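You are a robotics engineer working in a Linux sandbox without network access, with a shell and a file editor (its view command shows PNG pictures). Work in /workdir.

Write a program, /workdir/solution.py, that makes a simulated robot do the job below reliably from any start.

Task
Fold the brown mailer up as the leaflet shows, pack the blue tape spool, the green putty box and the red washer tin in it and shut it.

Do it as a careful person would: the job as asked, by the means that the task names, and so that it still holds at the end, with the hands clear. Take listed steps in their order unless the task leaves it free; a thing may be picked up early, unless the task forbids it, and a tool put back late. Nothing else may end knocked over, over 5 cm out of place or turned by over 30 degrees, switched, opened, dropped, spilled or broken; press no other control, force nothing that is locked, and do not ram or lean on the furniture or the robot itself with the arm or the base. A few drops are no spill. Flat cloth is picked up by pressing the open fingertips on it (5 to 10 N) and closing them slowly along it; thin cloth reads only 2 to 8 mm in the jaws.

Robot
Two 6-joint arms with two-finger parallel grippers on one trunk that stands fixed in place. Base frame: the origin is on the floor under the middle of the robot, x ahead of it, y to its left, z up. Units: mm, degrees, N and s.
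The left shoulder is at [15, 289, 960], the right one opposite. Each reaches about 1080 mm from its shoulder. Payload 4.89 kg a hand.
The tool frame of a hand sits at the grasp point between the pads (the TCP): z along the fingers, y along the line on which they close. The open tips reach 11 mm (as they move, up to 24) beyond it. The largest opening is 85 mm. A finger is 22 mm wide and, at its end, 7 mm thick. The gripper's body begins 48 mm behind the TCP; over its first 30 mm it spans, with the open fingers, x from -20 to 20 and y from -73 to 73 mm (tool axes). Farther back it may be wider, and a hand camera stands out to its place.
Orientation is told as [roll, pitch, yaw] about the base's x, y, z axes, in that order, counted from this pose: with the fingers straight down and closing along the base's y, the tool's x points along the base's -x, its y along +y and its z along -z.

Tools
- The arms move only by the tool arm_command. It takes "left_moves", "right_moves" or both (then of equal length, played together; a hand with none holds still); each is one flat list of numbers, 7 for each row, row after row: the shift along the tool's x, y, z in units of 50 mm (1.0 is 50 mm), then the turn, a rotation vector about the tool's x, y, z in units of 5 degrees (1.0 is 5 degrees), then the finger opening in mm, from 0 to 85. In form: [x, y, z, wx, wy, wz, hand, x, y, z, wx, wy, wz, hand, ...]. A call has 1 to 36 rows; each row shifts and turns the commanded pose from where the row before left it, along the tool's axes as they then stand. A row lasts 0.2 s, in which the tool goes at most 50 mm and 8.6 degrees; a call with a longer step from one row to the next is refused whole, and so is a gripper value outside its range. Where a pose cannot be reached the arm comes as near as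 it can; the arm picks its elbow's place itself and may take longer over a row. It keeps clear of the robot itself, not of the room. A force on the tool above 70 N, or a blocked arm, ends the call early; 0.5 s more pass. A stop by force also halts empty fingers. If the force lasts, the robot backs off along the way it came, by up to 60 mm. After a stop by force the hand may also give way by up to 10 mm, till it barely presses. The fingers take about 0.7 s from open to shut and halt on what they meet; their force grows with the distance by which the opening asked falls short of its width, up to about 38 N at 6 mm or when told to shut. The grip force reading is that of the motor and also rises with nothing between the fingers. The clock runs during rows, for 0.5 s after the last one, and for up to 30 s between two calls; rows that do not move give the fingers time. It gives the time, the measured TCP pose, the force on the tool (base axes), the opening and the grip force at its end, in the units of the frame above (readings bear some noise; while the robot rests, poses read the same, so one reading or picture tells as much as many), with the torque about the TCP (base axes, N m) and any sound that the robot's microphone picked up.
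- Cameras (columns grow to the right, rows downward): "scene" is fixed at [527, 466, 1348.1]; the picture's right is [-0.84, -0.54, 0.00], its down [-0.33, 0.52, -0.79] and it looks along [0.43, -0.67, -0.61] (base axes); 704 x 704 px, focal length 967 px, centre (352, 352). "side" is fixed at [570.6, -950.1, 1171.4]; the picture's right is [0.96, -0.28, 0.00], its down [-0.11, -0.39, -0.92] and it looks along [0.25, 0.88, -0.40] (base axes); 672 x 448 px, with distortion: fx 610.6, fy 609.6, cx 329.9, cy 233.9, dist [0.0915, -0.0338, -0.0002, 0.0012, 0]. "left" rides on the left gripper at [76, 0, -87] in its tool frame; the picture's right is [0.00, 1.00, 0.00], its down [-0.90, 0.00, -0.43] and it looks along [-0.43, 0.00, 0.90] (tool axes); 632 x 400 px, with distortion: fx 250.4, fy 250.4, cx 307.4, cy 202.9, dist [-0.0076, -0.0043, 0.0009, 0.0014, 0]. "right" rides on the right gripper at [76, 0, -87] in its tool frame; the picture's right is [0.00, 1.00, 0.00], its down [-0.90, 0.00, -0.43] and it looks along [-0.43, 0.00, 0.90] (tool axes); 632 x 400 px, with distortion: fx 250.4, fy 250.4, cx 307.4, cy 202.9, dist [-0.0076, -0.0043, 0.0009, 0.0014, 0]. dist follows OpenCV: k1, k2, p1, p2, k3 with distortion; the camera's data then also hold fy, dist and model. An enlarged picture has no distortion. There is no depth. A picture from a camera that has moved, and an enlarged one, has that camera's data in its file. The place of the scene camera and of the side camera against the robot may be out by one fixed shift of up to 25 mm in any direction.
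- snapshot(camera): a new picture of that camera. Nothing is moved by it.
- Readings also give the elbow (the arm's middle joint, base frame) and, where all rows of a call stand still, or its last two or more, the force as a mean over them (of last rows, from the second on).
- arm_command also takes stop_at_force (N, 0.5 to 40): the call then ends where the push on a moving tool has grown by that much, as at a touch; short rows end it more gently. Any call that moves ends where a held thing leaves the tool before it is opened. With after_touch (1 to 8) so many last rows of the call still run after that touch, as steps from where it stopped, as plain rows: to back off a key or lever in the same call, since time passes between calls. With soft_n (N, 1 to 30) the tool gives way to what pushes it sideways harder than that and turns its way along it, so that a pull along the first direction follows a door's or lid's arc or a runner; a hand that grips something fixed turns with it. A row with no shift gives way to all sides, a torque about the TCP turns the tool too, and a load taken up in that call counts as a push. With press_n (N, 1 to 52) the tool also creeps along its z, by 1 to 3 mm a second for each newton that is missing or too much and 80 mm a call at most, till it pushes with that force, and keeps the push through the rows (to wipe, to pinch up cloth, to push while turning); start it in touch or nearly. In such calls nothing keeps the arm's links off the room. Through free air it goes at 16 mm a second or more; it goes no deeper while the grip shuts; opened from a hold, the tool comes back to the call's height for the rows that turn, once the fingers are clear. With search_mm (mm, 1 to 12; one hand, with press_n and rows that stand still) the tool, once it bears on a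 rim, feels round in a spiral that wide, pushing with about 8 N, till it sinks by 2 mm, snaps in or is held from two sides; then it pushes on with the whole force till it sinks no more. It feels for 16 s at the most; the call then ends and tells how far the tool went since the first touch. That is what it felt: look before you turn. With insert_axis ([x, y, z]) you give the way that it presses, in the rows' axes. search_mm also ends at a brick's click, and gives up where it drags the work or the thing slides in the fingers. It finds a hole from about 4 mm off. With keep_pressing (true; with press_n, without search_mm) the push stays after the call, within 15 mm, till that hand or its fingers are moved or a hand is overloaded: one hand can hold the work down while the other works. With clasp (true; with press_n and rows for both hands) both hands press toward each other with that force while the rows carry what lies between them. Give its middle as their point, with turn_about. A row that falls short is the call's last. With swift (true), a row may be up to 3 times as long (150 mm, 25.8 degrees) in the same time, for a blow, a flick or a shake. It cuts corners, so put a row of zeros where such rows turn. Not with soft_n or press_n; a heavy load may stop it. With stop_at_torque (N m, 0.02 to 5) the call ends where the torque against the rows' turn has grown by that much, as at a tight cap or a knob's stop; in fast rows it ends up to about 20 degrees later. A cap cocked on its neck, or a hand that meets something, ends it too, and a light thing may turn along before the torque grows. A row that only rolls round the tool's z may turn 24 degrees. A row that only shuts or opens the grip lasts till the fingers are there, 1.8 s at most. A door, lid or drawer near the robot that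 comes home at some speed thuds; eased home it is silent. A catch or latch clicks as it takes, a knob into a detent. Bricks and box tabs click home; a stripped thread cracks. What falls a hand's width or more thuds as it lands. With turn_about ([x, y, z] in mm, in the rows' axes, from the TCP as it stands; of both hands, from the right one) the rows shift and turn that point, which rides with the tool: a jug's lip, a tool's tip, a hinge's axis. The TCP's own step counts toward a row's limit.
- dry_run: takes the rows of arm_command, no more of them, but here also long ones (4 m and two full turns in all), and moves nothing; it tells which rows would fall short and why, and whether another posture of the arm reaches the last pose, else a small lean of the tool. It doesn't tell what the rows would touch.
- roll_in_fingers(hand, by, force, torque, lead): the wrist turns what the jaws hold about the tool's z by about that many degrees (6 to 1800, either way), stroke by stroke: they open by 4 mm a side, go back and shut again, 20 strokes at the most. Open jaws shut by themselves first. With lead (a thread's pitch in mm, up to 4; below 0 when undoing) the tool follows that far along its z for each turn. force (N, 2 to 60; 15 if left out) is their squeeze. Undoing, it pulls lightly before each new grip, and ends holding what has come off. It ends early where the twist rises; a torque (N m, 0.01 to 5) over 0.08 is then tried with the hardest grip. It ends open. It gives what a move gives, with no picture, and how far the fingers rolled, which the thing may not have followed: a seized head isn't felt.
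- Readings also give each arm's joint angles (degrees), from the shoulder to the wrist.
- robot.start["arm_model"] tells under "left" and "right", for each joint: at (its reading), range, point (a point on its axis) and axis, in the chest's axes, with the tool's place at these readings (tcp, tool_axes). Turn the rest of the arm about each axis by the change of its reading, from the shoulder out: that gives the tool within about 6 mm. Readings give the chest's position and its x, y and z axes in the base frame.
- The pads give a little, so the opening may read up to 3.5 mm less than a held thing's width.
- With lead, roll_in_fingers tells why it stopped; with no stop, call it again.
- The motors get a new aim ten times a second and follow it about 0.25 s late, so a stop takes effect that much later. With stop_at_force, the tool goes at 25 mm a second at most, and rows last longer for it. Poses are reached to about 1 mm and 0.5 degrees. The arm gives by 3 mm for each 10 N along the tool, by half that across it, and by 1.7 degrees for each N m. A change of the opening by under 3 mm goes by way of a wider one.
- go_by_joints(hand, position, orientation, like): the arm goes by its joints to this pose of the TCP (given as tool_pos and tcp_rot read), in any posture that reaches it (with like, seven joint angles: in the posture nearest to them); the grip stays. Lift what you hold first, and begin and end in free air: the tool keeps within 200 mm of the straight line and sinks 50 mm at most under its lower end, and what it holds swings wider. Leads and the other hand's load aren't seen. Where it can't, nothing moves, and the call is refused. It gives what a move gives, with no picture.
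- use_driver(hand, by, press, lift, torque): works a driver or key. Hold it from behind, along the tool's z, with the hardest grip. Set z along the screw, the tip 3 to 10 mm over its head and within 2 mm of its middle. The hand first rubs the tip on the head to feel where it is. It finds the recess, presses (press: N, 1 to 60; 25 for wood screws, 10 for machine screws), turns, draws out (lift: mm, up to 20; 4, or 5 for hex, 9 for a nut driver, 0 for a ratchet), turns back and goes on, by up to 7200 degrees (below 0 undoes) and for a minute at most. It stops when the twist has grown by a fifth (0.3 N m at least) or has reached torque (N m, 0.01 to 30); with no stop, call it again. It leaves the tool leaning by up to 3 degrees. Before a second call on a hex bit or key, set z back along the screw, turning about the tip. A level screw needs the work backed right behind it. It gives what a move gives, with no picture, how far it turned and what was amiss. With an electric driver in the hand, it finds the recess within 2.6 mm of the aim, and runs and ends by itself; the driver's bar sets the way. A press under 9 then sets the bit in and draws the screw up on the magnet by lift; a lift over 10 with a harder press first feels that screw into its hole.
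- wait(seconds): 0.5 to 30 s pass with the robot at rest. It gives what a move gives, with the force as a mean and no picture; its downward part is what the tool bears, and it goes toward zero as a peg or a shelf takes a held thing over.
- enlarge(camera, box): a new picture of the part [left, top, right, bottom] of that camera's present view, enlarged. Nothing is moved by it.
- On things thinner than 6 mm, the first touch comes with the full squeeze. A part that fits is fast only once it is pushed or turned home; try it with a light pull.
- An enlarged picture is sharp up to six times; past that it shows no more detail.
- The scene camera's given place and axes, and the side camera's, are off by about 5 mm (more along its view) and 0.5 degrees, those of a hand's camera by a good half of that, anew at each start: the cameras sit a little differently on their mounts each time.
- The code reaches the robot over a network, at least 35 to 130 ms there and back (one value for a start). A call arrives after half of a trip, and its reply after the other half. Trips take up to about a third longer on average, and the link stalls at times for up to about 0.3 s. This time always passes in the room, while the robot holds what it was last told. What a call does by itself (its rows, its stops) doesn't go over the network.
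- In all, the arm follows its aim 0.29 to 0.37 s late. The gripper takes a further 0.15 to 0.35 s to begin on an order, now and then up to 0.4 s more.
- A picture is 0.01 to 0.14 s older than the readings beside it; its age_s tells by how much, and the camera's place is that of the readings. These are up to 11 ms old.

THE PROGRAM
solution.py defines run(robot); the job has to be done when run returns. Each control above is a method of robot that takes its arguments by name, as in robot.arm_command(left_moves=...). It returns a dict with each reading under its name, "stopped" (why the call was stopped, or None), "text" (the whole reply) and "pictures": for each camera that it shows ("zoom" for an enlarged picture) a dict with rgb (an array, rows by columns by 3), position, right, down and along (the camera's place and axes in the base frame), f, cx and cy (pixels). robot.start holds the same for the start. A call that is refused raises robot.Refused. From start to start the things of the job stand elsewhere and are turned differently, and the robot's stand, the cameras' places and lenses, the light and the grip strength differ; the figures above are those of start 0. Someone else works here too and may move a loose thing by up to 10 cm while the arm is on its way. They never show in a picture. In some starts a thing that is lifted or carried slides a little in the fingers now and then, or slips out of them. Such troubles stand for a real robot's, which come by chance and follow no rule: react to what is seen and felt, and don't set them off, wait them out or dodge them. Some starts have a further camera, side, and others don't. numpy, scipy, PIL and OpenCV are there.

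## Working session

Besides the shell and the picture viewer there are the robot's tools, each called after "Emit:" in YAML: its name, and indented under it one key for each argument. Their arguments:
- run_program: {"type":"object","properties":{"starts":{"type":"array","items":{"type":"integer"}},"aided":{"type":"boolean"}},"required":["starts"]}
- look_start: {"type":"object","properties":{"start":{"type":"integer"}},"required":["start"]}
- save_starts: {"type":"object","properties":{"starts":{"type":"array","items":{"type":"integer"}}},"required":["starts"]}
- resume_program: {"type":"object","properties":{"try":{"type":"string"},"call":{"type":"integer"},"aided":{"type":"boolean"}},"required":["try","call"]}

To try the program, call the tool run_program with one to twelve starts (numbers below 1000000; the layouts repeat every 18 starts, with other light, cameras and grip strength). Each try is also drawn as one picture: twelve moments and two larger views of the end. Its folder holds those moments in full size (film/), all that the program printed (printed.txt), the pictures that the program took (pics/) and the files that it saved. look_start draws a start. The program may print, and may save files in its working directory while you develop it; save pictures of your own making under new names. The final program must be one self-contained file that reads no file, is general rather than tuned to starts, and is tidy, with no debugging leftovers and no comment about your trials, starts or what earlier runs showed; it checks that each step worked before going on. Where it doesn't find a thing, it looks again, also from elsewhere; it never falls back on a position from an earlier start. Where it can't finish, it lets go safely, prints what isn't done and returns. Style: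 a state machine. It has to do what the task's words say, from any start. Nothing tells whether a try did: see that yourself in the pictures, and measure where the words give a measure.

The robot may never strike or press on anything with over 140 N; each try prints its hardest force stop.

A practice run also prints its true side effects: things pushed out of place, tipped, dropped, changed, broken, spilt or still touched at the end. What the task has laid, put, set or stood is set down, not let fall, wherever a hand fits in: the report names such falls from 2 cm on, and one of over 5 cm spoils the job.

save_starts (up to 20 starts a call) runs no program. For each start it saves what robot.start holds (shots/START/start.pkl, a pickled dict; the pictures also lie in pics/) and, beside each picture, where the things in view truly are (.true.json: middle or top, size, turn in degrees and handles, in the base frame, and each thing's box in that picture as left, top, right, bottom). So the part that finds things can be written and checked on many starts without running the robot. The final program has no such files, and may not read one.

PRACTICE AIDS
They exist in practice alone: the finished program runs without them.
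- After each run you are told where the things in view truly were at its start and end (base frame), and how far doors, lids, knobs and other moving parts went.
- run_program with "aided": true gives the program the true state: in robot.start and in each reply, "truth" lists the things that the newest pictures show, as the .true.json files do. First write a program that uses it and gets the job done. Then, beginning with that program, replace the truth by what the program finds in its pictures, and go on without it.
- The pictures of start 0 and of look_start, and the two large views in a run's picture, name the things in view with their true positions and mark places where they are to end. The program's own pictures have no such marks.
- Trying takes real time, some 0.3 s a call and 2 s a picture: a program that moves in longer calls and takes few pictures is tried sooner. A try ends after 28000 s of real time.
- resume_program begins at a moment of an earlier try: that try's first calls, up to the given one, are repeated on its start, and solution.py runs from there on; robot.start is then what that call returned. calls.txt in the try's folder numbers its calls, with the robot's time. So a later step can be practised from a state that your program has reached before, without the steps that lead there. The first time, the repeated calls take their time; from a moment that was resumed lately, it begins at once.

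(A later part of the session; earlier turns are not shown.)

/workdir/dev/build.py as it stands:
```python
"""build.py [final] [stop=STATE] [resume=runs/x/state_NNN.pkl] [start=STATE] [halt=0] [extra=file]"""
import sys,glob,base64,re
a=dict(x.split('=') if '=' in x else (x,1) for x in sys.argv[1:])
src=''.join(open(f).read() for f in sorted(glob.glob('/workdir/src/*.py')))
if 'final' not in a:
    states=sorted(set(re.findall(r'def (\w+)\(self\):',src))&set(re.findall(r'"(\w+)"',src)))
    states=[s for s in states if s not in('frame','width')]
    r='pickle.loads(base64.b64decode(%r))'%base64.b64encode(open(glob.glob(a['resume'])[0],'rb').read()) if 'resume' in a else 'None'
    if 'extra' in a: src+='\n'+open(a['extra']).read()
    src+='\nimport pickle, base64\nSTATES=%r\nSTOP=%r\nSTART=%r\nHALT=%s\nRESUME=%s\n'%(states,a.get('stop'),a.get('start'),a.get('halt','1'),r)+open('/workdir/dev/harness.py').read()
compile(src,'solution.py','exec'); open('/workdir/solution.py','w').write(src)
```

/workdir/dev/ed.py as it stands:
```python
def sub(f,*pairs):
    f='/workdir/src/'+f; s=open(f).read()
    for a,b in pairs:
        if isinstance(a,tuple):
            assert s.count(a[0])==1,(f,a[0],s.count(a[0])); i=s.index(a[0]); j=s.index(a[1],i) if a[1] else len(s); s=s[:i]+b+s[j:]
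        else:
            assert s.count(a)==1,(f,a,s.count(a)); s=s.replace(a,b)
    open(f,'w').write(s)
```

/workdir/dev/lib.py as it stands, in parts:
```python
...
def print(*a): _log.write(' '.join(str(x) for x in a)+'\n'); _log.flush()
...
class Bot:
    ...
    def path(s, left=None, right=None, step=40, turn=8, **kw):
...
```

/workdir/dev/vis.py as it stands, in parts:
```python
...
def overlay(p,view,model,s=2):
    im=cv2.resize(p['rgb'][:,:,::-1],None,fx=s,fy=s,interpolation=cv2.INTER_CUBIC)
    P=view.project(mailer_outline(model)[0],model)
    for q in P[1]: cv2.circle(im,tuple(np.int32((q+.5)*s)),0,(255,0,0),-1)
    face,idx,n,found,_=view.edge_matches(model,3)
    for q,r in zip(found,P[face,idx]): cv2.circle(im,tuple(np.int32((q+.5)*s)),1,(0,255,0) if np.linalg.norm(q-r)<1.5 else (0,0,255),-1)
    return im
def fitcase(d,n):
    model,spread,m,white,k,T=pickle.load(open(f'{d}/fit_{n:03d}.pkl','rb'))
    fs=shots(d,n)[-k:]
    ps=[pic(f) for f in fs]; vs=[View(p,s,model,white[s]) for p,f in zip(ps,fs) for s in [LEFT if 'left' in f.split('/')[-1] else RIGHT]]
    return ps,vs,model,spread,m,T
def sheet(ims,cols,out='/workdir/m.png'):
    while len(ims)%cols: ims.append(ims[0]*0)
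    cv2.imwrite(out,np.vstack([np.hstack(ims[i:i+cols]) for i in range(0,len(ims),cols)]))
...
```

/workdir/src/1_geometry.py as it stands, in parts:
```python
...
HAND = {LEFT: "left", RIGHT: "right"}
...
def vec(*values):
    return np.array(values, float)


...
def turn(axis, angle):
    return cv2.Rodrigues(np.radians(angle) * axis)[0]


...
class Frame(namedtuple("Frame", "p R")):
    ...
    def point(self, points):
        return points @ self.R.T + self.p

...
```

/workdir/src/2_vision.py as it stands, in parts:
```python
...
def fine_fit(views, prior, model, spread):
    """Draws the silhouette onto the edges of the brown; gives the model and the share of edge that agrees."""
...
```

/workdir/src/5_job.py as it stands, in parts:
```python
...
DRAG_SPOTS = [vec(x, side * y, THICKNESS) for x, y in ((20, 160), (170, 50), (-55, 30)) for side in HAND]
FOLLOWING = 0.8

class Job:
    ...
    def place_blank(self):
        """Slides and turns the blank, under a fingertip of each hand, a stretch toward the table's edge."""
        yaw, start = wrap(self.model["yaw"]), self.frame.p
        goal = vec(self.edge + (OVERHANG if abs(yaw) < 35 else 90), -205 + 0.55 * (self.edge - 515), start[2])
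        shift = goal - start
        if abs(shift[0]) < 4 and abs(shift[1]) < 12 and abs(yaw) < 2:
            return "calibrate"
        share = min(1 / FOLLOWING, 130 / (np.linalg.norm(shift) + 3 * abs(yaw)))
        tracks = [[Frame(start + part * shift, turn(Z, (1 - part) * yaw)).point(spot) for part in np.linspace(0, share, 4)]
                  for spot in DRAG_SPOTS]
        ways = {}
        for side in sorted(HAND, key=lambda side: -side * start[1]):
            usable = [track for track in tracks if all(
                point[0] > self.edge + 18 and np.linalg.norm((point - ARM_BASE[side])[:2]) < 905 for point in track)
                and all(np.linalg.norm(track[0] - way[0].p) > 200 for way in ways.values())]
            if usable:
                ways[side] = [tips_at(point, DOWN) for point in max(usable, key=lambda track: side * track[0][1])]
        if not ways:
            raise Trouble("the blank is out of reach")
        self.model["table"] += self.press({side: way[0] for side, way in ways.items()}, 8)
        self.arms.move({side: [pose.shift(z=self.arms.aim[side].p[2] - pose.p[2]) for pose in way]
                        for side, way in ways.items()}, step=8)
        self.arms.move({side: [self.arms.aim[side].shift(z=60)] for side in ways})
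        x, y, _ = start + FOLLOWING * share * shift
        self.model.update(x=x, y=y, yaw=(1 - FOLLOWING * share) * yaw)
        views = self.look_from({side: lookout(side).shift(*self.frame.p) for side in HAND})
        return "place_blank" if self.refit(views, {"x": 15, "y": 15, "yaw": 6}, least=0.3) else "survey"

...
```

```bash
cd /workdir; for s in 14 13 2; do echo; grep -E "^(==| fit|TROUBLE|Trace|[A-Za-z]*Error)" runs/039_start$s/log.txt | cut -c1-130; done; sed -n '/place_blank call/,$p' runs/039_start2/log.txt | cut -c1-130 | head -22
```

```text
== survey call 0 t 0.0 T 746,-256,721 y108 t0 
 fit 3 lr q0.55 x=740.9 y=-252.9 yaw=107.9 err [-5.1  3.1 -0.1]
== feel_edge call 3 t 2.8 T 746,-256,721 y108 t0 
== place_blank call 7 t 20.5 T 746,-256,721 y108 t0 
 fit 16 lr q0.25 x=728.0 y=-244.4 yaw=95.5 err [-10.   -0.4  -1.5]
== survey call 16 t 34.0 T 738,-244,722 y97 t0 
 fit 19 lr q0.55 x=733.3 y=-240.5 yaw=97.5 err [-4.7  3.5  0.5]
== place_blank call 19 t 37.0 T 738,-244,722 y97 t0 
 fit 28 lr q0.45 x=733.8 y=-227.0 yaw=85.0 err [-5.2  3.   0. ]
== place_blank call 28 t 55.5 T 739,-230,722 y85 t0 
 fit 37 lr q0.17 x=720.5 y=-223.4 yaw=72.4 err [-16.5   1.6  -3.6]
== survey call 37 t 69.8 T 737,-225,722 y76 t0 
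 fit 40 lr q0.55 x=732.0 y=-222.2 yaw=76.0 err [-5.   2.8 -0. ]
== place_blank call 40 t 73.2 T 737,-225,722 y76 t0 
 fit 49 lr q0.42 x=729.1 y=-219.0 yaw=64.9 err [-5.9  2.  -0.1]
== place_blank call 49 t 91.2 T 735,-221,722 y65 t0 
 fit 58 lr q0.44 x=727.6 y=-217.1 yaw=55.5 err [-4.4  3.9  0.5]
== place_blank call 58 t 105.1 T 732,-221,722 y55 t0 
 fit 67 lr q0.54 x=710.4 y=-196.9 yaw=37.1 err [-4.6  3.1  0.1]
== place_blank call 67 t 120.9 T 715,-200,722 y37 t0 
 fit 76 lr q0.53 x=690.5 y=-184.4 yaw=19.6 err [-4.5  3.6 -0.4]
== place_blank call 76 t 135.9 T 695,-188,722 y20 t0 
 fit 85 lr q0.49 x=642.9 y=-179.1 yaw=13.0 err [-5.1  3.9  0. ]
== place_blank call 85 t 152.0 T 648,-183,722 y13 t0 
 fit 94 lr q0.44 x=612.9 y=-179.1 yaw=5.8 err [-5.1  2.9 -0.2]
== place_blank call 94 t 166.4 T 618,-182,722 y6 t0 
 fit 103 lr q0.47 x=604.2 y=-176.4 yaw=2.4 err [-4.8  3.6 -0.6]
== place_blank call 103 t 179.6 T 609,-180,722 y3 t0 
 fit 112 lr q0.42 x=600.8 y=-175.6 yaw=1.3 err [-5.2  3.4  0.3]
== place_blank call 112 t 191.7 T 606,-179,722 y1 t0 
== calibrate call 112 t 191.7 T 606,-179,722 y1 t0 
 fit 130 llllrrrr q0.35 x=601.9 y=-175.3 yaw=1.3 err [-4.1  3.7  0.3]
== back_wall call 131 t 225.9 T 606,-179,722 y1 t0 
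== end 131 225.9 T 606,-179,722 y1 t0  edge 570.0 table 719.908696284493 mounts [-2.9  1.4  1.9 -0.3 -0.2 -0.  -0.7 -0.  -7.4 -0.1

== survey call 0 t 0.0 T 778,-160,721 y-29 t0 
 fit 3 lr q0.64 x=777.4 y=-160.1 yaw=-29.0 err [-0.6 -0.1 -0. ]
== feel_edge call 3 t 2.0 T 778,-160,721 y-29 t0 
== place_blank call 7 t 19.5 T 778,-160,721 y-29 t0 
 fit 16 lr q0.68 x=735.7 y=-158.2 yaw=-23.5 err [-1.3 -1.2  0.5]
== place_blank call 16 t 33.4 T 737,-157,722 y-24 t0 
 fit 25 lr q0.70 x=697.3 y=-149.6 yaw=-15.3 err [-1.7 -0.6 -0.3]
== place_blank call 25 t 48.6 T 699,-149,722 y-15 t0 
 fit 34 lr q0.74 x=668.7 y=-143.6 yaw=-8.0 err [-1.3 -0.6  0. ]
== place_blank call 34 t 63.0 T 670,-143,722 y-8 t0 
 fit 43 lr q0.70 x=659.5 y=-145.0 yaw=-4.2 err [-1.5 -1.  -0.2]
== place_blank call 43 t 76.0 T 661,-144,722 y-4 t0 
 fit 52 lr q0.71 x=653.2 y=-146.0 yaw=-2.2 err [-1.8 -1.  -0.2]
== place_blank call 52 t 88.4 T 655,-145,722 y-2 t0 
 fit 61 lr q0.73 x=649.3 y=-146.9 yaw=-0.5 err [-1.7 -0.9  0.5]
== place_blank call 61 t 101.3 T 651,-146,722 y-1 t0 
== calibrate call 61 t 101.3 T 651,-146,722 y-1 t0 
 fit 79 llllrrrr q0.71 x=649.5 y=-146.7 yaw=-0.5 err [-1.5 -0.7  0.5]
== back_wall call 80 t 133.2 T 651,-146,722 y-1 t0 
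== end 80 133.2 T 651,-146,722 y-1 t0  edge 620.1 table 719.708696284493 mounts [ 1.9  0.  -0.3 -0.1 -0.1  0.2  0.8  0.7 -1.1 -0. 

== survey call 0 t 0.0 T 761,-304,721 y17 t0 
 fit 3 lr q0.76 x=756.4 y=-305.6 yaw=16.3 err [-4.6 -1.6 -0.7]
== feel_edge call 3 t 3.2 T 761,-304,721 y17 t0 
== place_blank call 7 t 18.3 T 761,-304,721 y17 t0 
 fit 16 lr q0.77 x=702.5 y=-257.2 yaw=12.3 err [-3.5 -1.2  0.3]
== place_blank call 16 t 33.1 T 706,-256,722 y12 t0 
 fit 25 lr q0.76 x=646.5 y=-210.3 yaw=7.6 err [-3.5 -0.3 -0.4]
== place_blank call 25 t 47.2 T 650,-210,722 y8 t0 
 fit 34 lr q0.65 x=602.6 y=-176.6 yaw=2.7 err [-4.4 -0.6 -0.3]
== place_blank call 34 t 60.8 T 607,-176,722 y3 t0 
 fit 43 lr q0.65 x=600.5 y=-175.9 yaw=1.3 err [-4.5 -0.9  0.3]
== place_blank call 43 t 72.5 T 605,-175,722 y1 t0 
== calibrate call 43 t 72.5 T 605,-175,722 y1 t0 
 fit 61 llllrrrr q0.56 x=601.7 y=-175.4 yaw=1.0 err [-3.3 -0.4  0. ]
== back_wall call 62 t 103.3 T 605,-175,722 y1 t0 
== end 62 103.3 T 605,-175,722 y1 t0  edge 570.0 table 719.708696284493 mounts [ 0.6  0.4  0.7 -0.3 -0.1 -0.   0.3  1.5  2.4 -0.3 
== place_blank call 7 t 18.3 T 761,-304,721 y17 t0 
  . 8 l[731,-146,756] F[0,0,0] w0.1 r[820,-455,757] F[0,1,0] w0.2 T 761,-304,721 y17 t0 
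  . 9 r[820,-455,747] F[1,1,1] w0.2 T 761,-304,722 y17 t0  ! stopped in row 6 (right hand): the force on the tool changed by as mu
  . 10 l[731,-146,747] F[0,0,0] w0.1 T 761,-304,722 y17 t0  ! stopped in row 6 (left hand): the force on the tool changed by as mu
  . 11 l[731,-146,747] F[-1,0,4] w0.1 r[820,-455,747] F[-2,1,4] w0.2 T 761,-304,722 y17 t0 
  . 12 l[672,-78,747] F[1,-3,6] w0.1 r[716,-396,747] F[2,0,6] w0.2 T 707,-257,722 y12 t0 
  . 13 l[673,-78,804] F[0,0,0] w0.1 r[717,-395,804] F[0,0,-1] w0.2 T 706,-256,722 y12 t0 
  . 14 l[681,-36,962] F[0,0,0] w85.1 r[680,-468,961] F[0,1,0] w85.2 T 706,-256,722 y12 t0 
 fit 16 lr q0.77 x=702.5 y=-257.2 yaw=12.3 err [-3.5 -1.2  0.3]
== place_blank call 16 t 33.1 T 706,-256,722 y12 t0 
  . 17 l[688,-96,757] F[0,0,-1] w0.1 r[756,-410,756] F[-1,0,-1] w0.0 T 706,-256,722 y12 t0 
  . 18 r[756,-410,747] F[0,0,0] w0.0 T 706,-256,722 y12 t0  ! stopped in row 5 (right hand): the force on the tool changed by as m
  . 19 l[688,-96,747] F[0,0,2] w0.1 T 706,-256,722 y12 t0  ! stopped in row 6 (left hand): the force on the tool changed by as muc
  . 20 l[688,-96,747] F[0,1,3] w0.1 r[756,-410,747] F[-1,-2,4] w0.0 T 706,-256,722 y12 t0 
  . 21 l[635,-34,747] F[1,-2,8] w0.1 r[651,-355,747] F[2,-3,5] w0.0 T 651,-210,721 y8 t0 
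  . 22 l[634,-34,804] F[0,1,0] w0.1 r[651,-354,805] F[0,0,-1] w0.0 T 650,-210,722 y8 t0 
  . 23 l[628,10,960] F[0,0,0] w85.4 r[630,-422,961] F[1,0,-1] w84.8 T 650,-210,722 y8 t0 
 fit 25 lr q0.76 x=646.5 y=-210.3 yaw=7.6 err [-3.5 -0.3 -0.4]
== place_blank call 25 t 47.2 T 650,-210,722 y8 t0 
  . 26 l[645,-48,757] F[0,0,0] w0.2 r[688,-367,756] F[0,0,0] w0.0 T 650,-210,722 y8 t0 
  . 27 r[688,-367,747] F[0,0,1] w0.0 T 650,-210,722 y8 t0  ! stopped in row 6 (right hand): the force on the tool changed by as mu
  . 28 l[645,-48,747] F[0,0,1] w0.2 T 650,-210,722 y8 t0  ! stopped in row 6 (left hand): the force on the tool changed by as much
```

```bash
cd /workdir; cat > dev/t16.py <<'E'
exec(open('dev/vis.py').read())
d,n=sys.argv[1],int(sys.argv[2])
ps,vs,model,spread,m,T=fitcase(d,n)
mounts = {("mount", side, i): 3 if i < 3 else 0.3 for side in HAND for i in range(6)}
m2,q=fine_fit(vs,m,m,{"x": 8, "y": 8, "yaw": 3, **mounts})
print(q,m2['x'],m2['y'],m2['yaw'],T['brown mailer']['centre'],T['brown mailer']['yaw'],vec(*(m2[k] for k in mounts)))
sheet([overlay(p,v,m2,1) for p,v in zip(ps,vs)][:8:1],2)
E
python3 dev/t16.py runs/039_start2 61; python3 dev/t16.py runs/039_start13 79; python3 dev/t16.py runs/039_start14 130
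```

```text
0.7173803526448362 603.7326288232847 -175.3705666186251 1.189560582930406 [605.0, -175.0, 722.0] -89.0 [ 0.6  0.4  0.7 -0.3 -0.1 -0.   0.3  1.5  2.4 -0.3  0.2 -0.1]
0.778672032193159 650.3006856244838 -145.5401344806839 -0.5934795379071381 [651.0, -146.0, 722.0] -91.0 [ 1.9  0.  -0.3 -0.1 -0.1  0.2  0.8  0.7 -1.1 -0.   0.1 -0. ]
0.6620139581256231 604.9304466511165 -179.3637516905063 1.4687051074373487 [606.0, -179.0, 722.0] -89.0 [-2.9  1.4  1.9 -0.3 -0.2 -0.  -0.7 -0.  -7.4 -0.1  0.   0.1]
```

View /workdir/m.png

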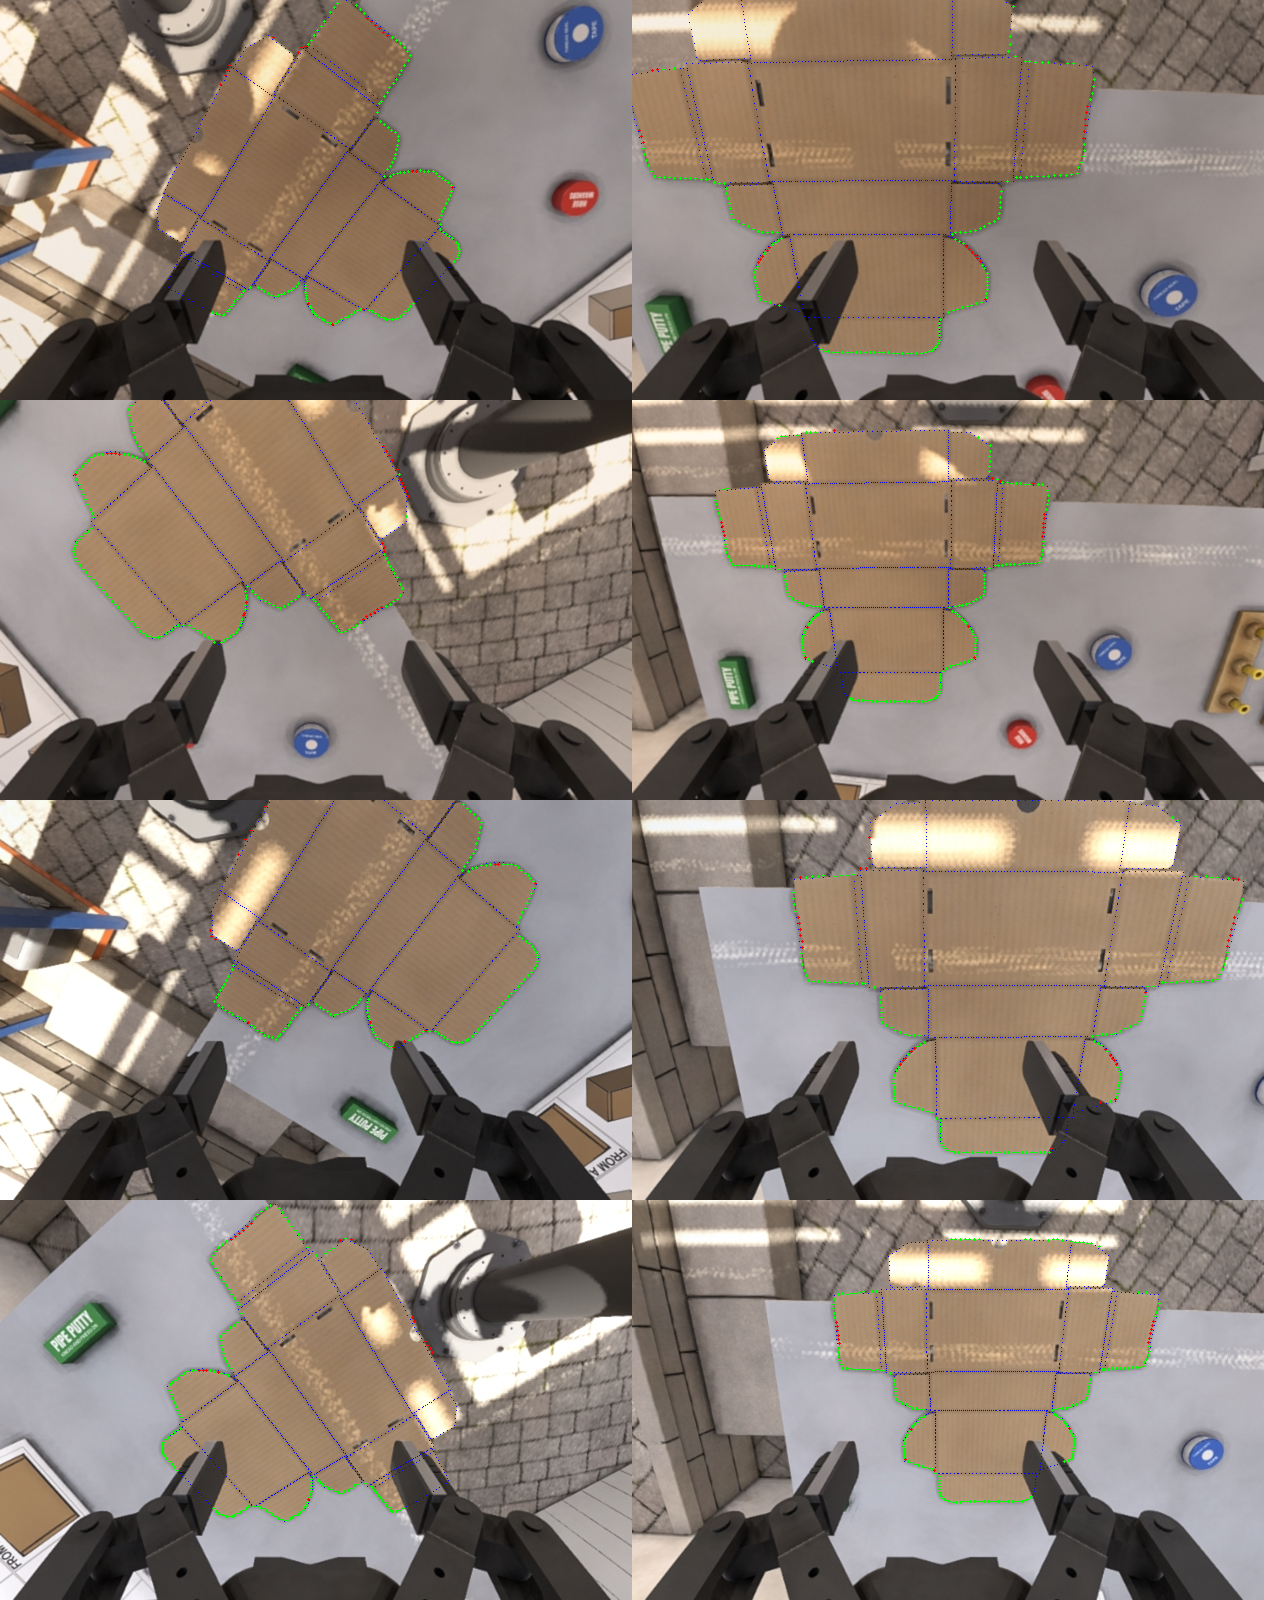

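```bash
cd /workdir; cat > /tmp/e.py <<'E'
import sys; sys.path.insert(0,'/workdir/dev')
from ed import sub
sub('5_job.py',
('FOLLOWING = 0.8','FOLLOWING = 0.68'),
('130 / (np.linalg.norm(shift) + 3 * abs(yaw)))','140 / (np.linalg.norm(shift) + 3.5 * abs(yaw)))'),
('turn(Z, (1 - part) * yaw)).point(spot) for part in np.linspace(0, share, 4)]\n                  for spot in DRAG_SPOTS]','turn(Z, (1 - 1.2 * part) * yaw)).point(spot)\n                   for part in np.linspace(0, share, 4)] for spot in DRAG_SPOTS]'))
E
python3 /tmp/e.py; python3 dev/build.py
```

```text
(no output)
```

Emit:
run_program:
  starts: [35,32,31,23,30,34]
  aided: true

```text
start 35: the program ran to its end; ended at 104 s after 54 calls; force stops 0; side effects: none; picture: runs/040_start35/film.png
truly, at the start (base frame, mm): brown mailer middle [692.0, -206.0, 721.0], turned -107.0 degrees; blue tape spool middle [915.0, -11.0, 728.0], turned 25.0 degrees; brown mailer inside top [696.0, -207.0, 723.0], turned -107.0 degrees; green putty box middle [893.0, -397.0, 729.0], turned 154.0 degrees; red washer tin middle [794.0, 152.0, 728.0], turned -27.0 degrees; brown mailer right front ear middle [580.0, -289.0, 721.0], turned to -0.0 degrees (shut 90.0, open 0.0); brown mailer right inner wall middle [636.0, -384.0, 721.0], turned to 0.0 degrees (shut 90.0, open 0.0); brown mailer right wall top middle [646.0, -353.0, 721.0], turned to 0.0 degrees (shut 90.0, open 0.0); brown mailer right outer wall middle [655.0, -322.0, 721.0], turned to -0.0 degrees (shut 90.0, open 0.0); brown mailer front wall middle [613.0, -181.0, 721.0], turned to 0.0 degrees (shut 90.0, open 0.0); brown mailer left front ear middle [648.0, -73.0, 721.0], turned to -0.0 degrees (shut 90.0, open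 0.0); brown mailer right back ear middle [736.0, -338.0, 721.0], turned to 0.0 degrees (shut 90.0, open 0.0); brown mailer left inner wall middle [748.0, -27.0, 721.0], turned to 0.0 degrees (shut 90.0, open 0.0); brown mailer left wall top middle [739.0, -58.0, 721.0], turned to 0.0 degrees (shut 90.0, open 0.0); brown mailer left outer wall middle [729.0, -89.0, 721.0], turned to -0.0 degrees (shut 90.0, open 0.0); yellow screen middle [687.0, 355.0, 741.0], turned -90.0 degrees
truly, at the end (base frame, mm): brown mailer middle [547.0, -203.0, 722.0], turned -91.0 degrees; blue tape spool middle [915.0, -11.0, 728.0], turned 25.0 degrees; brown mailer inside top [551.0, -203.0, 723.0], turned -91.0 degrees; green putty box middle [893.0, -397.0, 729.0], turned 154.0 degrees; red washer tin middle [794.0, 152.0, 728.0], turned -27.0 degrees; brown mailer front wall middle [465.0, -201.0, 722.0], turned to 0.0 degrees (shut 90.0, open 0.0); brown mailer left front ear middle [468.0, -87.0, 722.0], turned to 0.0 degrees (shut 90.0, open 0.0); brown mailer right front ear middle [464.0, -315.0, 722.0], turned to 0.0 degrees (shut 90.0, open 0.0); brown mailer left outer wall middle [550.0, -80.0, 722.0], turned to 0.0 degrees (shut 90.0, open 0.0); brown mailer left wall top middle [550.0, -48.0, 722.0], turned to -0.1 degrees (shut 90.0, open 0.0); brown mailer left inner wall middle [551.0, -16.0, 722.0], turned to 0.1 degrees (shut 90.0, open 0.0); brown mailer right outer wall middle [545.0, -325.0, 722.0], turned to 0.0 degrees (shut 90.0, open 0.0); brown mailer right inner wall middle [544.0, -389.0, 722.0], turned to 0.2 degrees (shut 90.0, open 0.0); brown mailer right wall top middle [544.0, -357.0, 722.0], turned to -0.2 degrees (shut 90.0, open 0.0); brown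 mailer back wall middle [630.0, -204.0, 722.0], turned to -0.0 degrees (shut 90.0, open 0.0); brown mailer left back ear middle [631.0, -90.0, 722.0], turned to 0.0 degrees (shut 90.0, open 0.0)
truly, parts that move: brown mailer right front ear turns from 90 (shut) to 0 (open) degrees: -0 at the start, -0 to -0 on the way, 0 at the end; brown mailer right inner wall turns from 90 (shut) to 0 (open) degrees: 0 at the start, 0 to 0.3 on the way, 0.2 at the end; brown mailer right wall top turns from 90 (shut) to 0 (open) degrees: 0 at the start, -0.2 to 0 on the way, -0.2 at the end; brown mailer right outer wall turns from 90 (shut) to 0 (open) degrees: -0 at the start, -0 to -0 on the way, 0 at the end; brown mailer front wall turns from 90 (shut) to 0 (open) degrees: 0 at the start, 0 to 0 on the way, 0 at the end; brown mailer left front ear turns from 90 (shut) to 0 (open) degrees: -0 at the start, -0 to -0 on the way, 0 at the end; brown mailer right back ear turns from 90 (shut) to 0 (open) degrees: 0 at the start, 0 to 0 on the way, 0 at the end; brown mailer left inner wall turns from 90 (shut) to 0 (open) degrees: 0 at the start, 0 to 0.2 on the way, 0.1 at the end

start 32: the program ran to its end; ended at 183 s after 99 calls; force stops 0; side effects: none; picture: runs/040_start32/film.png
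truly, at the start (base frame, mm): brown mailer middle [746.0, -256.0, 721.0], turned 18.0 degrees; blue tape spool middle [777.0, 155.0, 728.0], turned 142.0 degrees; brown mailer inside top [745.0, -252.0, 723.0], turned 18.0 degrees; green putty box middle [847.0, -404.0, 729.0], turned 173.0 degrees; red washer tin middle [927.0, 39.0, 728.0], turned -141.0 degrees; brown mailer left inner wall middle [569.0, -313.0, 721.0], turned to -0.0 degrees (shut 90.0, open 0.0); brown mailer left wall top middle [599.0, -304.0, 721.0], turned to -0.0 degrees (shut 90.0, open 0.0); brown mailer left outer wall middle [630.0, -294.0, 721.0], turned to -0.0 degrees (shut 90.0, open 0.0); brown mailer left front ear middle [663.0, -369.0, 721.0], turned to -0.0 degrees (shut 90.0, open 0.0); brown mailer left back ear middle [613.0, -213.0, 721.0], turned to 0.0 degrees (shut 90.0, open 0.0); brown mailer tuck flap middle [672.0, -26.0, 721.0], turned to -0.0 degrees (shut 90.0, open 0.0); brown mailer left lid wing middle [597.0, -131.0, 721.0], turned to 0.0 degrees (shut 90.0, open 0.0); brown mailer lid middle [696.0, -100.0, 721.0], turned to -0.0 degrees (shut 90.0, open 0.0); brown mailer front wall middle [772.0, -335.0, 721.0], turned to 0.0 degrees (shut 90.0, open 0.0); brown mailer back wall middle [721.0, -177.0, 721.0], turned to -0.0 degrees (shut 90.0, open 0.0); yellow screen middle [737.0, 355.0, 741.0], turned -90.0 degrees
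truly, at the end (base frame, mm): brown mailer middle [603.0, -178.0, 722.0], turned -90.0 degrees; blue tape spool middle [777.0, 155.0, 728.0], turned 142.0 degrees; brown mailer inside top [607.0, -178.0, 723.0], turned -90.0 degrees; green putty box middle [840.0, -426.0, 729.0], turned -178.0 degrees; red washer tin middle [927.0, 39.0, 728.0], turned -141.0 degrees; brown mailer front wall middle [520.0, -179.0, 722.0], turned to 0.1 degrees (shut 90.0, open 0.0); brown mailer left front ear middle [521.0, -65.0, 722.0], turned to 0.1 degrees (shut 90.0, open 0.0); brown mailer right front ear middle [522.0, -292.0, 722.0], turned to 0.0 degrees (shut 90.0, open 0.0); brown mailer left outer wall middle [602.0, -56.0, 722.0], turned to 0.0 degrees (shut 90.0, open 0.0); brown mailer left wall top middle [602.0, -23.0, 722.0], turned to -0.1 degrees (shut 90.0, open 0.0); brown mailer left inner wall middle [602.0, 8.0, 722.0], turned to 0.2 degrees (shut 90.0, open 0.0); brown mailer right outer wall middle [603.0, -301.0, 722.0], turned to 0.0 degrees (shut 90.0, open 0.0); brown mailer right inner wall middle [604.0, -365.0, 722.0], turned to 0.2 degrees (shut 90.0, open 0.0); brown mailer back wall middle [686.0, -178.0, 722.0], turned to -0.0 degrees (shut 90.0, open 0.0); brown mailer right wall top middle [603.0, -333.0, 722.0], turned to 0.3 degrees (shut 90.0, open 0.0); brown mailer left back ear middle [684.0, -64.0, 722.0], turned to 0.1 degrees (shut 90.0, open 0.0)
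truly, parts that move: brown mailer left inner wall turns from 90 (shut) to 0 (open) degrees: -0 at the start, -0 to 0.3 on the way, 0.2 at the end; brown mailer left wall top turns from 90 (shut) to 0 (open) degrees: -0 at the start, -0.3 to -0 on the way, -0.1 at the end; brown mailer left outer wall turns from 90 (shut) to 0 (open) degrees: -0 at the start, -0 to -0 on the way, 0 at the end; brown mailer left front ear turns from 90 (shut) to 0 (open) degrees: -0 at the start, -0 to 0.1 on the way, 0.1 at the end; brown mailer left back ear turns from 90 (shut) to 0 (open) degrees: 0 at the start, 0 to 0.1 on the way, 0.1 at the end; brown mailer tuck flap turns from 90 (shut) to 0 (open) degrees: -0 at the start, -0 to 0.3 on the way, 0.3 at the end; brown mailer left lid wing turns from 90 (shut) to 0 (open) degrees: 0 at the start, 0 to 0.2 on the way, 0.2 at the end; brown mailer lid turns from 90 (shut) to 0 (open) degrees: -0 at the start, -0 to -0 on the way, 0 at the end

start 31: the program ran to its end; ended at 1609 s after 1263 calls; force stops 0; side effects: none; picture: runs/040_start31/film.png
truly, at the start (base frame, mm): brown mailer middle [778.0, -159.0, 721.0], turned -119.0 degrees; blue tape spool middle [762.0, 104.0, 728.0], turned 10.0 degrees; brown mailer inside top [782.0, -161.0, 723.0], turned -119.0 degrees; green putty box middle [1044.0, -367.0, 729.0], turned -34.0 degrees; red washer tin middle [981.0, 3.0, 728.0], turned -18.0 degrees; brown mailer right inner wall middle [688.0, -323.0, 721.0], turned to 0.0 degrees (shut 90.0, open 0.0); brown mailer left front ear middle [762.0, -20.0, 721.0], turned to -0.0 degrees (shut 90.0, open 0.0); brown mailer right front ear middle [652.0, -219.0, 721.0], turned to -0.0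 degrees (shut 90.0, open 0.0); brown mailer right wall top middle [703.0, -295.0, 721.0], turned to 0.0 degrees (shut 90.0, open 0.0); brown mailer right outer wall middle [719.0, -266.0, 721.0], turned to -0.0 degrees (shut 90.0, open 0.0); yellow screen middle [787.0, 355.0, 741.0], turned -90.0 degrees; brown mailer front wall middle [706.0, -119.0, 721.0], turned to 0.0 degrees (shut 90.0, open 0.0); brown mailer left wall top middle [853.0, -24.0, 721.0], turned to 0.0 degrees (shut 90.0, open 0.0); brown mailer right back ear middle [795.0, -298.0, 721.0], turned to 0.0 degrees (shut 90.0, open 0.0); brown mailer left outer wall middle [838.0, -52.0, 721.0], turned to -0.0 degrees (shut 90.0, open 0.0); brown mailer left inner wall middle [869.0, 4.0, 721.0], turned to 0.0 degrees (shut 90.0, open 0.0)
truly, at the end (base frame, mm): brown mailer middle [639.0, -149.0, 750.0], turned -101.0 degrees; blue tape spool middle [762.0, 104.0, 728.0], turned 10.0 degrees; brown mailer inside top [643.0, -150.0, 749.0], turned -101.0 degrees; green putty box middle [1044.0, -367.0, 729.0], turned -34.0 degrees; red washer tin middle [981.0, 3.0, 728.0], turned -18.0 degrees; brown mailer left front ear middle [596.0, -25.0, 798.0], turned to -0.1 degrees (shut 90.0, open 0.0); brown mailer right inner wall middle [604.0, -333.0, 750.0], turned to 0.0 degrees (shut 90.0, open 0.0); brown mailer right front ear middle [554.0, -249.0, 798.0], turned to -0.0 degrees (shut 90.0, open 0.0); brown mailer left inner wall middle [674.0, 34.0, 750.0], turned to 0.1 degrees (shut 90.0, open 0.0); brown mailer right wall top middle [610.0, -301.0, 750.0], turned to -0.1 degrees (shut 90.0, open 0.0); brown mailer left wall top middle [668.0, 3.0, 750.0], turned to 0.1 degrees (shut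 90.0, open 0.0); brown mailer right outer wall middle [616.0, -270.0, 750.0], turned to 0.3 degrees (shut 90.0, open 0.0); brown mailer left outer wall middle [662.0, -29.0, 750.0], turned to 0.2 degrees (shut 90.0, open 0.0); brown mailer front wall middle [574.0, -137.0, 799.0], turned to 17.4 degrees (shut 90.0, open 0.0); brown mailer right back ear middle [690.0, -275.0, 722.0], turned to 1.2 degrees (shut 90.0, open 0.0); brown mailer left back ear middle [732.0, -51.0, 722.0], turned to 0.3 degrees (shut 90.0, open 0.0)
truly, parts that move: brown mailer right inner wall turns from 90 (shut) to 0 (open) degrees: 0 at the start, 0 to 0.2 on the way, 0 at the end; brown mailer left front ear turns from 90 (shut) to 0 (open) degrees: -0 at the start, -0.3 to -0 on the way, -0.1 at the end; brown mailer right front ear turns from 90 (shut) to 0 (open) degrees: -0 at the start, -0 to -0 on the way, -0 at the end; brown mailer right wall top turns from 90 (shut) to 0 (open) degrees: 0 at the start, -0.2 to 0.1 on the way, -0.1 at the end; brown mailer right outer wall turns from 90 (shut) to 0 (open) degrees: -0 at the start, -0.3 to 0.5 on the way, 0.3 at the end; brown mailer front wall turns from 90 (shut) to 0 (open) degrees: 0 at the start, -0.3 to 38.9 on the way, 17.4 at the end; brown mailer left wall top turns from 90 (shut) to 0 (open) degrees: 0 at the start, -0.1 to 0.1 on the way, 0.1 at the end; brown mailer right back ear turns from 90 (shut) to 0 (open) degrees: 0 at the start, 0 to 1.3 on the way, 1.2 at the end

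start 23: the program ran to its end; ended at 655 s after 313 calls; force stops 0; side effects: none; picture: runs/040_start23/film.png
truly, at the start (base frame, mm): brown mailer middle [785.0, -57.0, 721.0], turned -108.0 degrees; blue tape spool middle [835.0, 240.0, 728.0], turned 56.0 degrees; brown mailer inside top [789.0, -58.0, 723.0], turned -108.0 degrees; green putty box middle [862.0, -365.0, 729.0], turned 170.0 degrees; red washer tin middle [960.0, 193.0, 728.0], turned 89.0 degrees; brown mailer right inner wall middle [727.0, -234.0, 721.0], turned to 0.0 degrees (shut 90.0, open 0.0); brown mailer right front ear middle [672.0, -139.0, 721.0], turned to -0.0 degrees (shut 90.0, open 0.0); brown mailer right wall top middle [737.0, -204.0, 721.0], turned to 0.0 degrees (shut 90.0, open 0.0); brown mailer right outer wall middle [747.0, -173.0, 721.0], turned to -0.0 degrees (shut 90.0, open 0.0); brown mailer left front ear middle [743.0, 76.0, 721.0], turned to -0.0 degrees (shut 90.0, open 0.0); brown mailer front wall middle [707.0, -31.0, 721.0], turned to 0.0 degrees (shut 90.0, open 0.0); brown mailer right back ear middle [827.0, -191.0, 721.0], turned to 0.0 degrees (shut 90.0, open 0.0); brown mailer left wall top middle [834.0, 90.0, 721.0], turned to 0.0 degrees (shut 90.0, open 0.0); brown mailer left outer wall middle [824.0, 59.0, 721.0], turned to -0.0 degrees (shut 90.0, open 0.0); brown mailer left inner wall middle [844.0, 120.0, 721.0], turned to 0.0 degrees (shut 90.0, open 0.0); yellow screen middle [787.0, 405.0, 741.0], turned -90.0 degrees
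truly, at the end (base frame, mm): brown mailer middle [685.0, -173.0, 721.0], turned -89.0 degrees; blue tape spool middle [710.0, -127.0, 731.0], turned 71.0 degrees; brown mailer inside top [689.0, -172.0, 723.0], turned -89.0 degrees; green putty box middle [691.0, -229.0, 732.0], turned -172.0 degrees; red washer tin middle [663.0, -173.0, 731.0], turned 104.0 degrees; brown mailer right wall top middle [687.0, -263.0, 780.0], turned to 85.4 degrees (shut 90.0, open 0.0); brown mailer left wall top middle [684.0, -82.0, 780.0], turned to 84.7 degrees (shut 90.0, open 0.0); brown mailer right outer wall middle [687.0, -266.0, 751.0], turned to 89.5 degrees (shut 90.0, open 0.0); brown mailer right lid wing middle [688.0, -255.0, 756.0], turned to 89.2 degrees (shut 90.0, open 0.0); brown mailer left outer wall middle [684.0, -79.0, 751.0], turned to 89.5 degrees (shut 90.0, open 0.0); brown mailer right front ear middle [654.0, -263.0, 752.0], turned to 89.7 degrees (shut 90.0, open 0.0); brown mailer right inner wall middle [687.0, -259.0, 752.0], turned to 93.9 degrees (shut 90.0, open 0.0); brown mailer left lid wing middle [684.0, -91.0, 756.0], turned to 91.7 degrees (shut 90.0, open 0.0); brown mailer left front ear middle [650.0, -83.0, 752.0], turned to 89.7 degrees (shut 90.0, open 0.0); brown mailer left inner wall middle [684.0, -86.0, 752.0], turned to 94.5 degrees (shut 90.0, open 0.0); brown mailer right back ear middle [717.0, -262.0, 749.0], turned to 89.5 degrees (shut 90.0, open 0.0)
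truly, parts that move: brown mailer right inner wall turns from 90 (shut) to 0 (open) degrees: 0 at the start, 0 to 108.5 on the way, 93.9 at the end; brown mailer right front ear turns from 90 (shut) to 0 (open) degrees: -0 at the start, -0 to 156.5 on the way, 89.7 at the end; brown mailer right wall top turns from 90 (shut) to 0 (open) degrees: 0 at the start, -0.2 to 90.3 on the way, 85.4 at the end; brown mailer right outer wall turns from 90 (shut) to 0 (open) degrees: -0 at the start, -0.1 to 90.4 on the way, 89.5 at the end; brown mailer left front ear turns from 90 (shut) to 0 (open) degrees: -0 at the start, -0 to 154.3 on the way, 89.7 at the end; brown mailer front wall turns from 90 (shut) to 0 (open) degrees: 0 at the start, -0.5 to 89.9 on the way, 83.2 at the end; brown mailer right back ear turns from 90 (shut) to 0 (open) degrees: 0 at the start, -35.7 to 150.2 on the way, 89.5 at the end; brown mailer left wall top turns from 90 (shut) to 0 (open) degrees: 0 at the start, -0.1 to 99.3 on the way, 84.7 at the end

start 30: the program ran to its end; ended at 4678 s after 3656 calls; force stops 0; side effects: none; picture: runs/040_start30/film.png
truly, at the start (base frame, mm): brown mailer middle [688.0, -134.0, 721.0], turned -107.0 degrees; blue tape spool middle [723.0, 144.0, 728.0], turned -110.0 degrees; brown mailer inside top [692.0, -135.0, 723.0], turned -107.0 degrees; green putty box middle [1036.0, -411.0, 729.0], turned 0.0 degrees; red washer tin middle [880.0, 63.0, 728.0], turned 29.0 degrees; yellow screen middle [737.0, 355.0, 741.0], turned -90.0 degrees; yellow screen middle [795.0, 355.0, 741.0], turned -90.0 degrees; brown mailer right inner wall middle [633.0, -312.0, 721.0], turned to 0.0 degrees (shut 90.0, open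 0.0); brown mailer right wall top middle [642.0, -282.0, 721.0], turned to 0.0 degrees (shut 90.0, open 0.0); screen board middle [795.0, 355.0, 729.0], turned -90.0 degrees; brown mailer right outer wall middle [652.0, -251.0, 721.0], turned to -0.0 degrees (shut 90.0, open 0.0); brown mailer right front ear middle [577.0, -218.0, 721.0], turned to -0.0 degrees (shut 90.0, open 0.0); brown mailer left inner wall middle [744.0, 44.0, 721.0], turned to 0.0 degrees (shut 90.0, open 0.0); yellow screen middle [853.0, 355.0, 741.0], turned -90.0 degrees; brown mailer right back ear middle [732.0, -267.0, 721.0], turned to 0.0 degrees (shut 90.0, open 0.0); brown mailer left wall top middle [735.0, 14.0, 721.0], turned to 0.0 degrees (shut 90.0, open 0.0)
truly, at the end (base frame, mm): brown mailer middle [596.0, -178.0, 722.0], turned -90.0 degrees; blue tape spool middle [723.0, 144.0, 728.0], turned -110.0 degrees; brown mailer inside top [600.0, -178.0, 723.0], turned -90.0 degrees; green putty box middle [1036.0, -411.0, 729.0], turned 0.0 degrees; red washer tin middle [880.0, 63.0, 728.0], turned 29.0 degrees; brown mailer front wall middle [514.0, -178.0, 722.0], turned to 0.0 degrees (shut 90.0, open 0.0); brown mailer left front ear middle [515.0, -64.0, 722.0], turned to 0.0 degrees (shut 90.0, open 0.0); brown mailer right front ear middle [514.0, -292.0, 721.0], turned to -0.1 degrees (shut 90.0, open 0.0); brown mailer left outer wall middle [597.0, -56.0, 722.0], turned to 0.0 degrees (shut 90.0, open 0.0); brown mailer left wall top middle [597.0, -23.0, 722.0], turned to -0.2 degrees (shut 90.0, open 0.0); brown mailer left inner wall middle [597.0, 8.0, 722.0], turned to 0.2 degrees (shut 90.0, open 0.0); brown mailer right outer wall middle [596.0, -301.0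, 722.0], turned to -0.0 degrees (shut 90.0, open 0.0); brown mailer right inner wall middle [595.0, -365.0, 722.0], turned to 0.1 degrees (shut 90.0, open 0.0); brown mailer right wall top middle [596.0, -333.0, 721.0], turned to -0.0 degrees (shut 90.0, open 0.0); brown mailer back wall middle [679.0, -179.0, 722.0], turned to -0.0 degrees (shut 90.0, open 0.0); brown mailer left back ear middle [679.0, -65.0, 722.0], turned to 0.0 degrees (shut 90.0, open 0.0)
truly, parts that move: brown mailer right inner wall turns from 90 (shut) to 0 (open) degrees: 0 at the start, 0 to 0.3 on the way, 0.1 at the end; brown mailer right wall top turns from 90 (shut) to 0 (open) degrees: 0 at the start, -0.3 to 0.2 on the way, -0 at the end; brown mailer right outer wall turns from 90 (shut) to 0 (open) degrees: -0 at the start, -0 to -0 on the way, -0 at the end; brown mailer right front ear turns from 90 (shut) to 0 (open) degrees: -0 at the start, -0.1 to -0 on the way, -0.1 at the end; brown mailer left inner wall turns from 90 (shut) to 0 (open) degrees: 0 at the start, -0.1 to 0.2 on the way, 0.2 at the end; brown mailer right back ear turns from 90 (shut) to 0 (open) degrees: 0 at the start, 0 to 0 on the way, 0 at the end; brown mailer left wall top turns from 90 (shut) to 0 (open) degrees: 0 at the start, -0.2 to 0.3 on the way, -0.2 at the end; brown mailer right lid wing turns from 90 (shut) to 0 (open) degrees: 0 at the start, 0 to 0 on the way, 0 at the end

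start 34: the program ran to its end; ended at 656 s after 316 calls; force stops 0; side effects: none; picture: runs/040_start34/film.png
truly, at the start (base frame, mm): brown mailer middle [755.0, -100.0, 721.0], turned -92.0 degrees; blue tape spool middle [899.0, 216.0, 728.0], turned -74.0 degrees; brown mailer inside top [759.0, -100.0, 723.0], turned -92.0 degrees; green putty box middle [960.0, -399.0, 729.0], turned 78.0 degrees; red washer tin middle [1042.0, 51.0, 728.0], turned -102.0 degrees; brown mailer right front ear middle [670.0, -211.0, 721.0], turned to -0.0 degrees (shut 90.0, open 0.0); brown mailer right inner wall middle [750.0, -287.0, 721.0], turned to 0.0 degrees (shut 90.0, open 0.0); brown mailer right wall top middle [751.0, -255.0, 721.0], turned to 0.0 degrees (shut 90.0, open 0.0); brown mailer right outer wall middle [752.0, -223.0, 721.0], turned to -0.0 degrees (shut 90.0, open 0.0); brown mailer left front ear middle [677.0, 16.0, 721.0], turned to -0.0 degrees (shut 90.0, open 0.0); brown mailer front wall middle [672.0, -98.0, 721.0], turned to -0.0 degrees (shut 90.0, open 0.0); brown mailer left inner wall middle [760.0, 86.0, 721.0], turned to 0.0 degrees (shut 90.0, open 0.0); brown mailer left wall top middle [760.0, 55.0, 721.0], turned to 0.0 degrees (shut 90.0, open 0.0); brown mailer left outer wall middle [759.0, 22.0, 721.0], turned to -0.0 degrees (shut 90.0, open 0.0); brown mailer right back ear middle [834.0, -216.0, 721.0], turned to 0.0 degrees (shut 90.0, open 0.0); brown mailer left back ear middle [840.0, 11.0, 721.0], turned to 0.0 degrees (shut 90.0, open 0.0)
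truly, at the end (base frame, mm): brown mailer middle [737.0, -164.0, 721.0], turned -91.0 degrees; blue tape spool middle [764.0, -119.0, 731.0], turned -53.0 degrees; brown mailer inside top [741.0, -164.0, 723.0], turned -91.0 degrees; green putty box middle [741.0, -220.0, 732.0], turned 6.0 degrees; red washer tin middle [718.0, -163.0, 731.0], turned -82.0 degrees; brown mailer right wall top middle [736.0, -254.0, 780.0], turned to 83.5 degrees (shut 90.0, open 0.0); brown mailer left wall top middle [739.0, -74.0, 780.0], turned to 82.0 degrees (shut 90.0, open 0.0); brown mailer right outer wall middle [736.0, -257.0, 751.0], turned to 89.5 degrees (shut 90.0, open 0.0); brown mailer left outer wall middle [739.0, -70.0, 751.0], turned to 89.6 degrees (shut 90.0, open 0.0); brown mailer right lid wing middle [737.0, -246.0, 756.0], turned to 90.3 degrees (shut 90.0, open 0.0); brown mailer left lid wing middle [739.0, -83.0, 756.0], turned to 92.1 degrees (shut 90.0, open 0.0); brown mailer right front ear middle [702.0, -253.0, 752.0], turned to 89.8 degrees (shut 90.0, open 0.0); brown mailer left front ear middle [705.0, -73.0, 752.0], turned to 89.7 degrees (shut 90.0, open 0.0); brown mailer right inner wall middle [736.0, -250.0, 752.0], turned to 95.7 degrees (shut 90.0, open 0.0); brown mailer left inner wall middle [739.0, -77.0, 752.0], turned to 97.2 degrees (shut 90.0, open 0.0); brown mailer right back ear middle [766.0, -254.0, 749.0], turned to 89.5 degrees (shut 90.0, open 0.0)
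truly, parts that move: brown mailer right front ear turns from 90 (shut) to 0 (open) degrees: -0 at the start, -0 to 149.3 on the way, 89.8 at the end; brown mailer right inner wall turns from 90 (shut) to 0 (open) degrees: 0 at the start, 0 to 103.3 on the way, 95.7 at the end; brown mailer right wall top turns from 90 (shut) to 0 (open) degrees: 0 at the start, -0.2 to 89.7 on the way, 83.5 at the end; brown mailer right outer wall turns from 90 (shut) to 0 (open) degrees: -0 at the start, -0 to 90.4 on the way, 89.5 at the end; brown mailer left front ear turns from 90 (shut) to 0 (open) degrees: -0 at the start, -0 to 151.1 on the way, 89.7 at the end; brown mailer front wall turns from 90 (shut) to 0 (open) degrees: -0 at the start, -0.1 to 89 on the way, 82.9 at the end; brown mailer left inner wall turns from 90 (shut) to 0 (open) degrees: 0 at the start, 0 to 108.7 on the way, 97.2 at the end; brown mailer left wall top turns from 90 (shut) to 0 (open) degrees: 0 at the start, -0.2 to 99.4 on the way, 82 at the end
```

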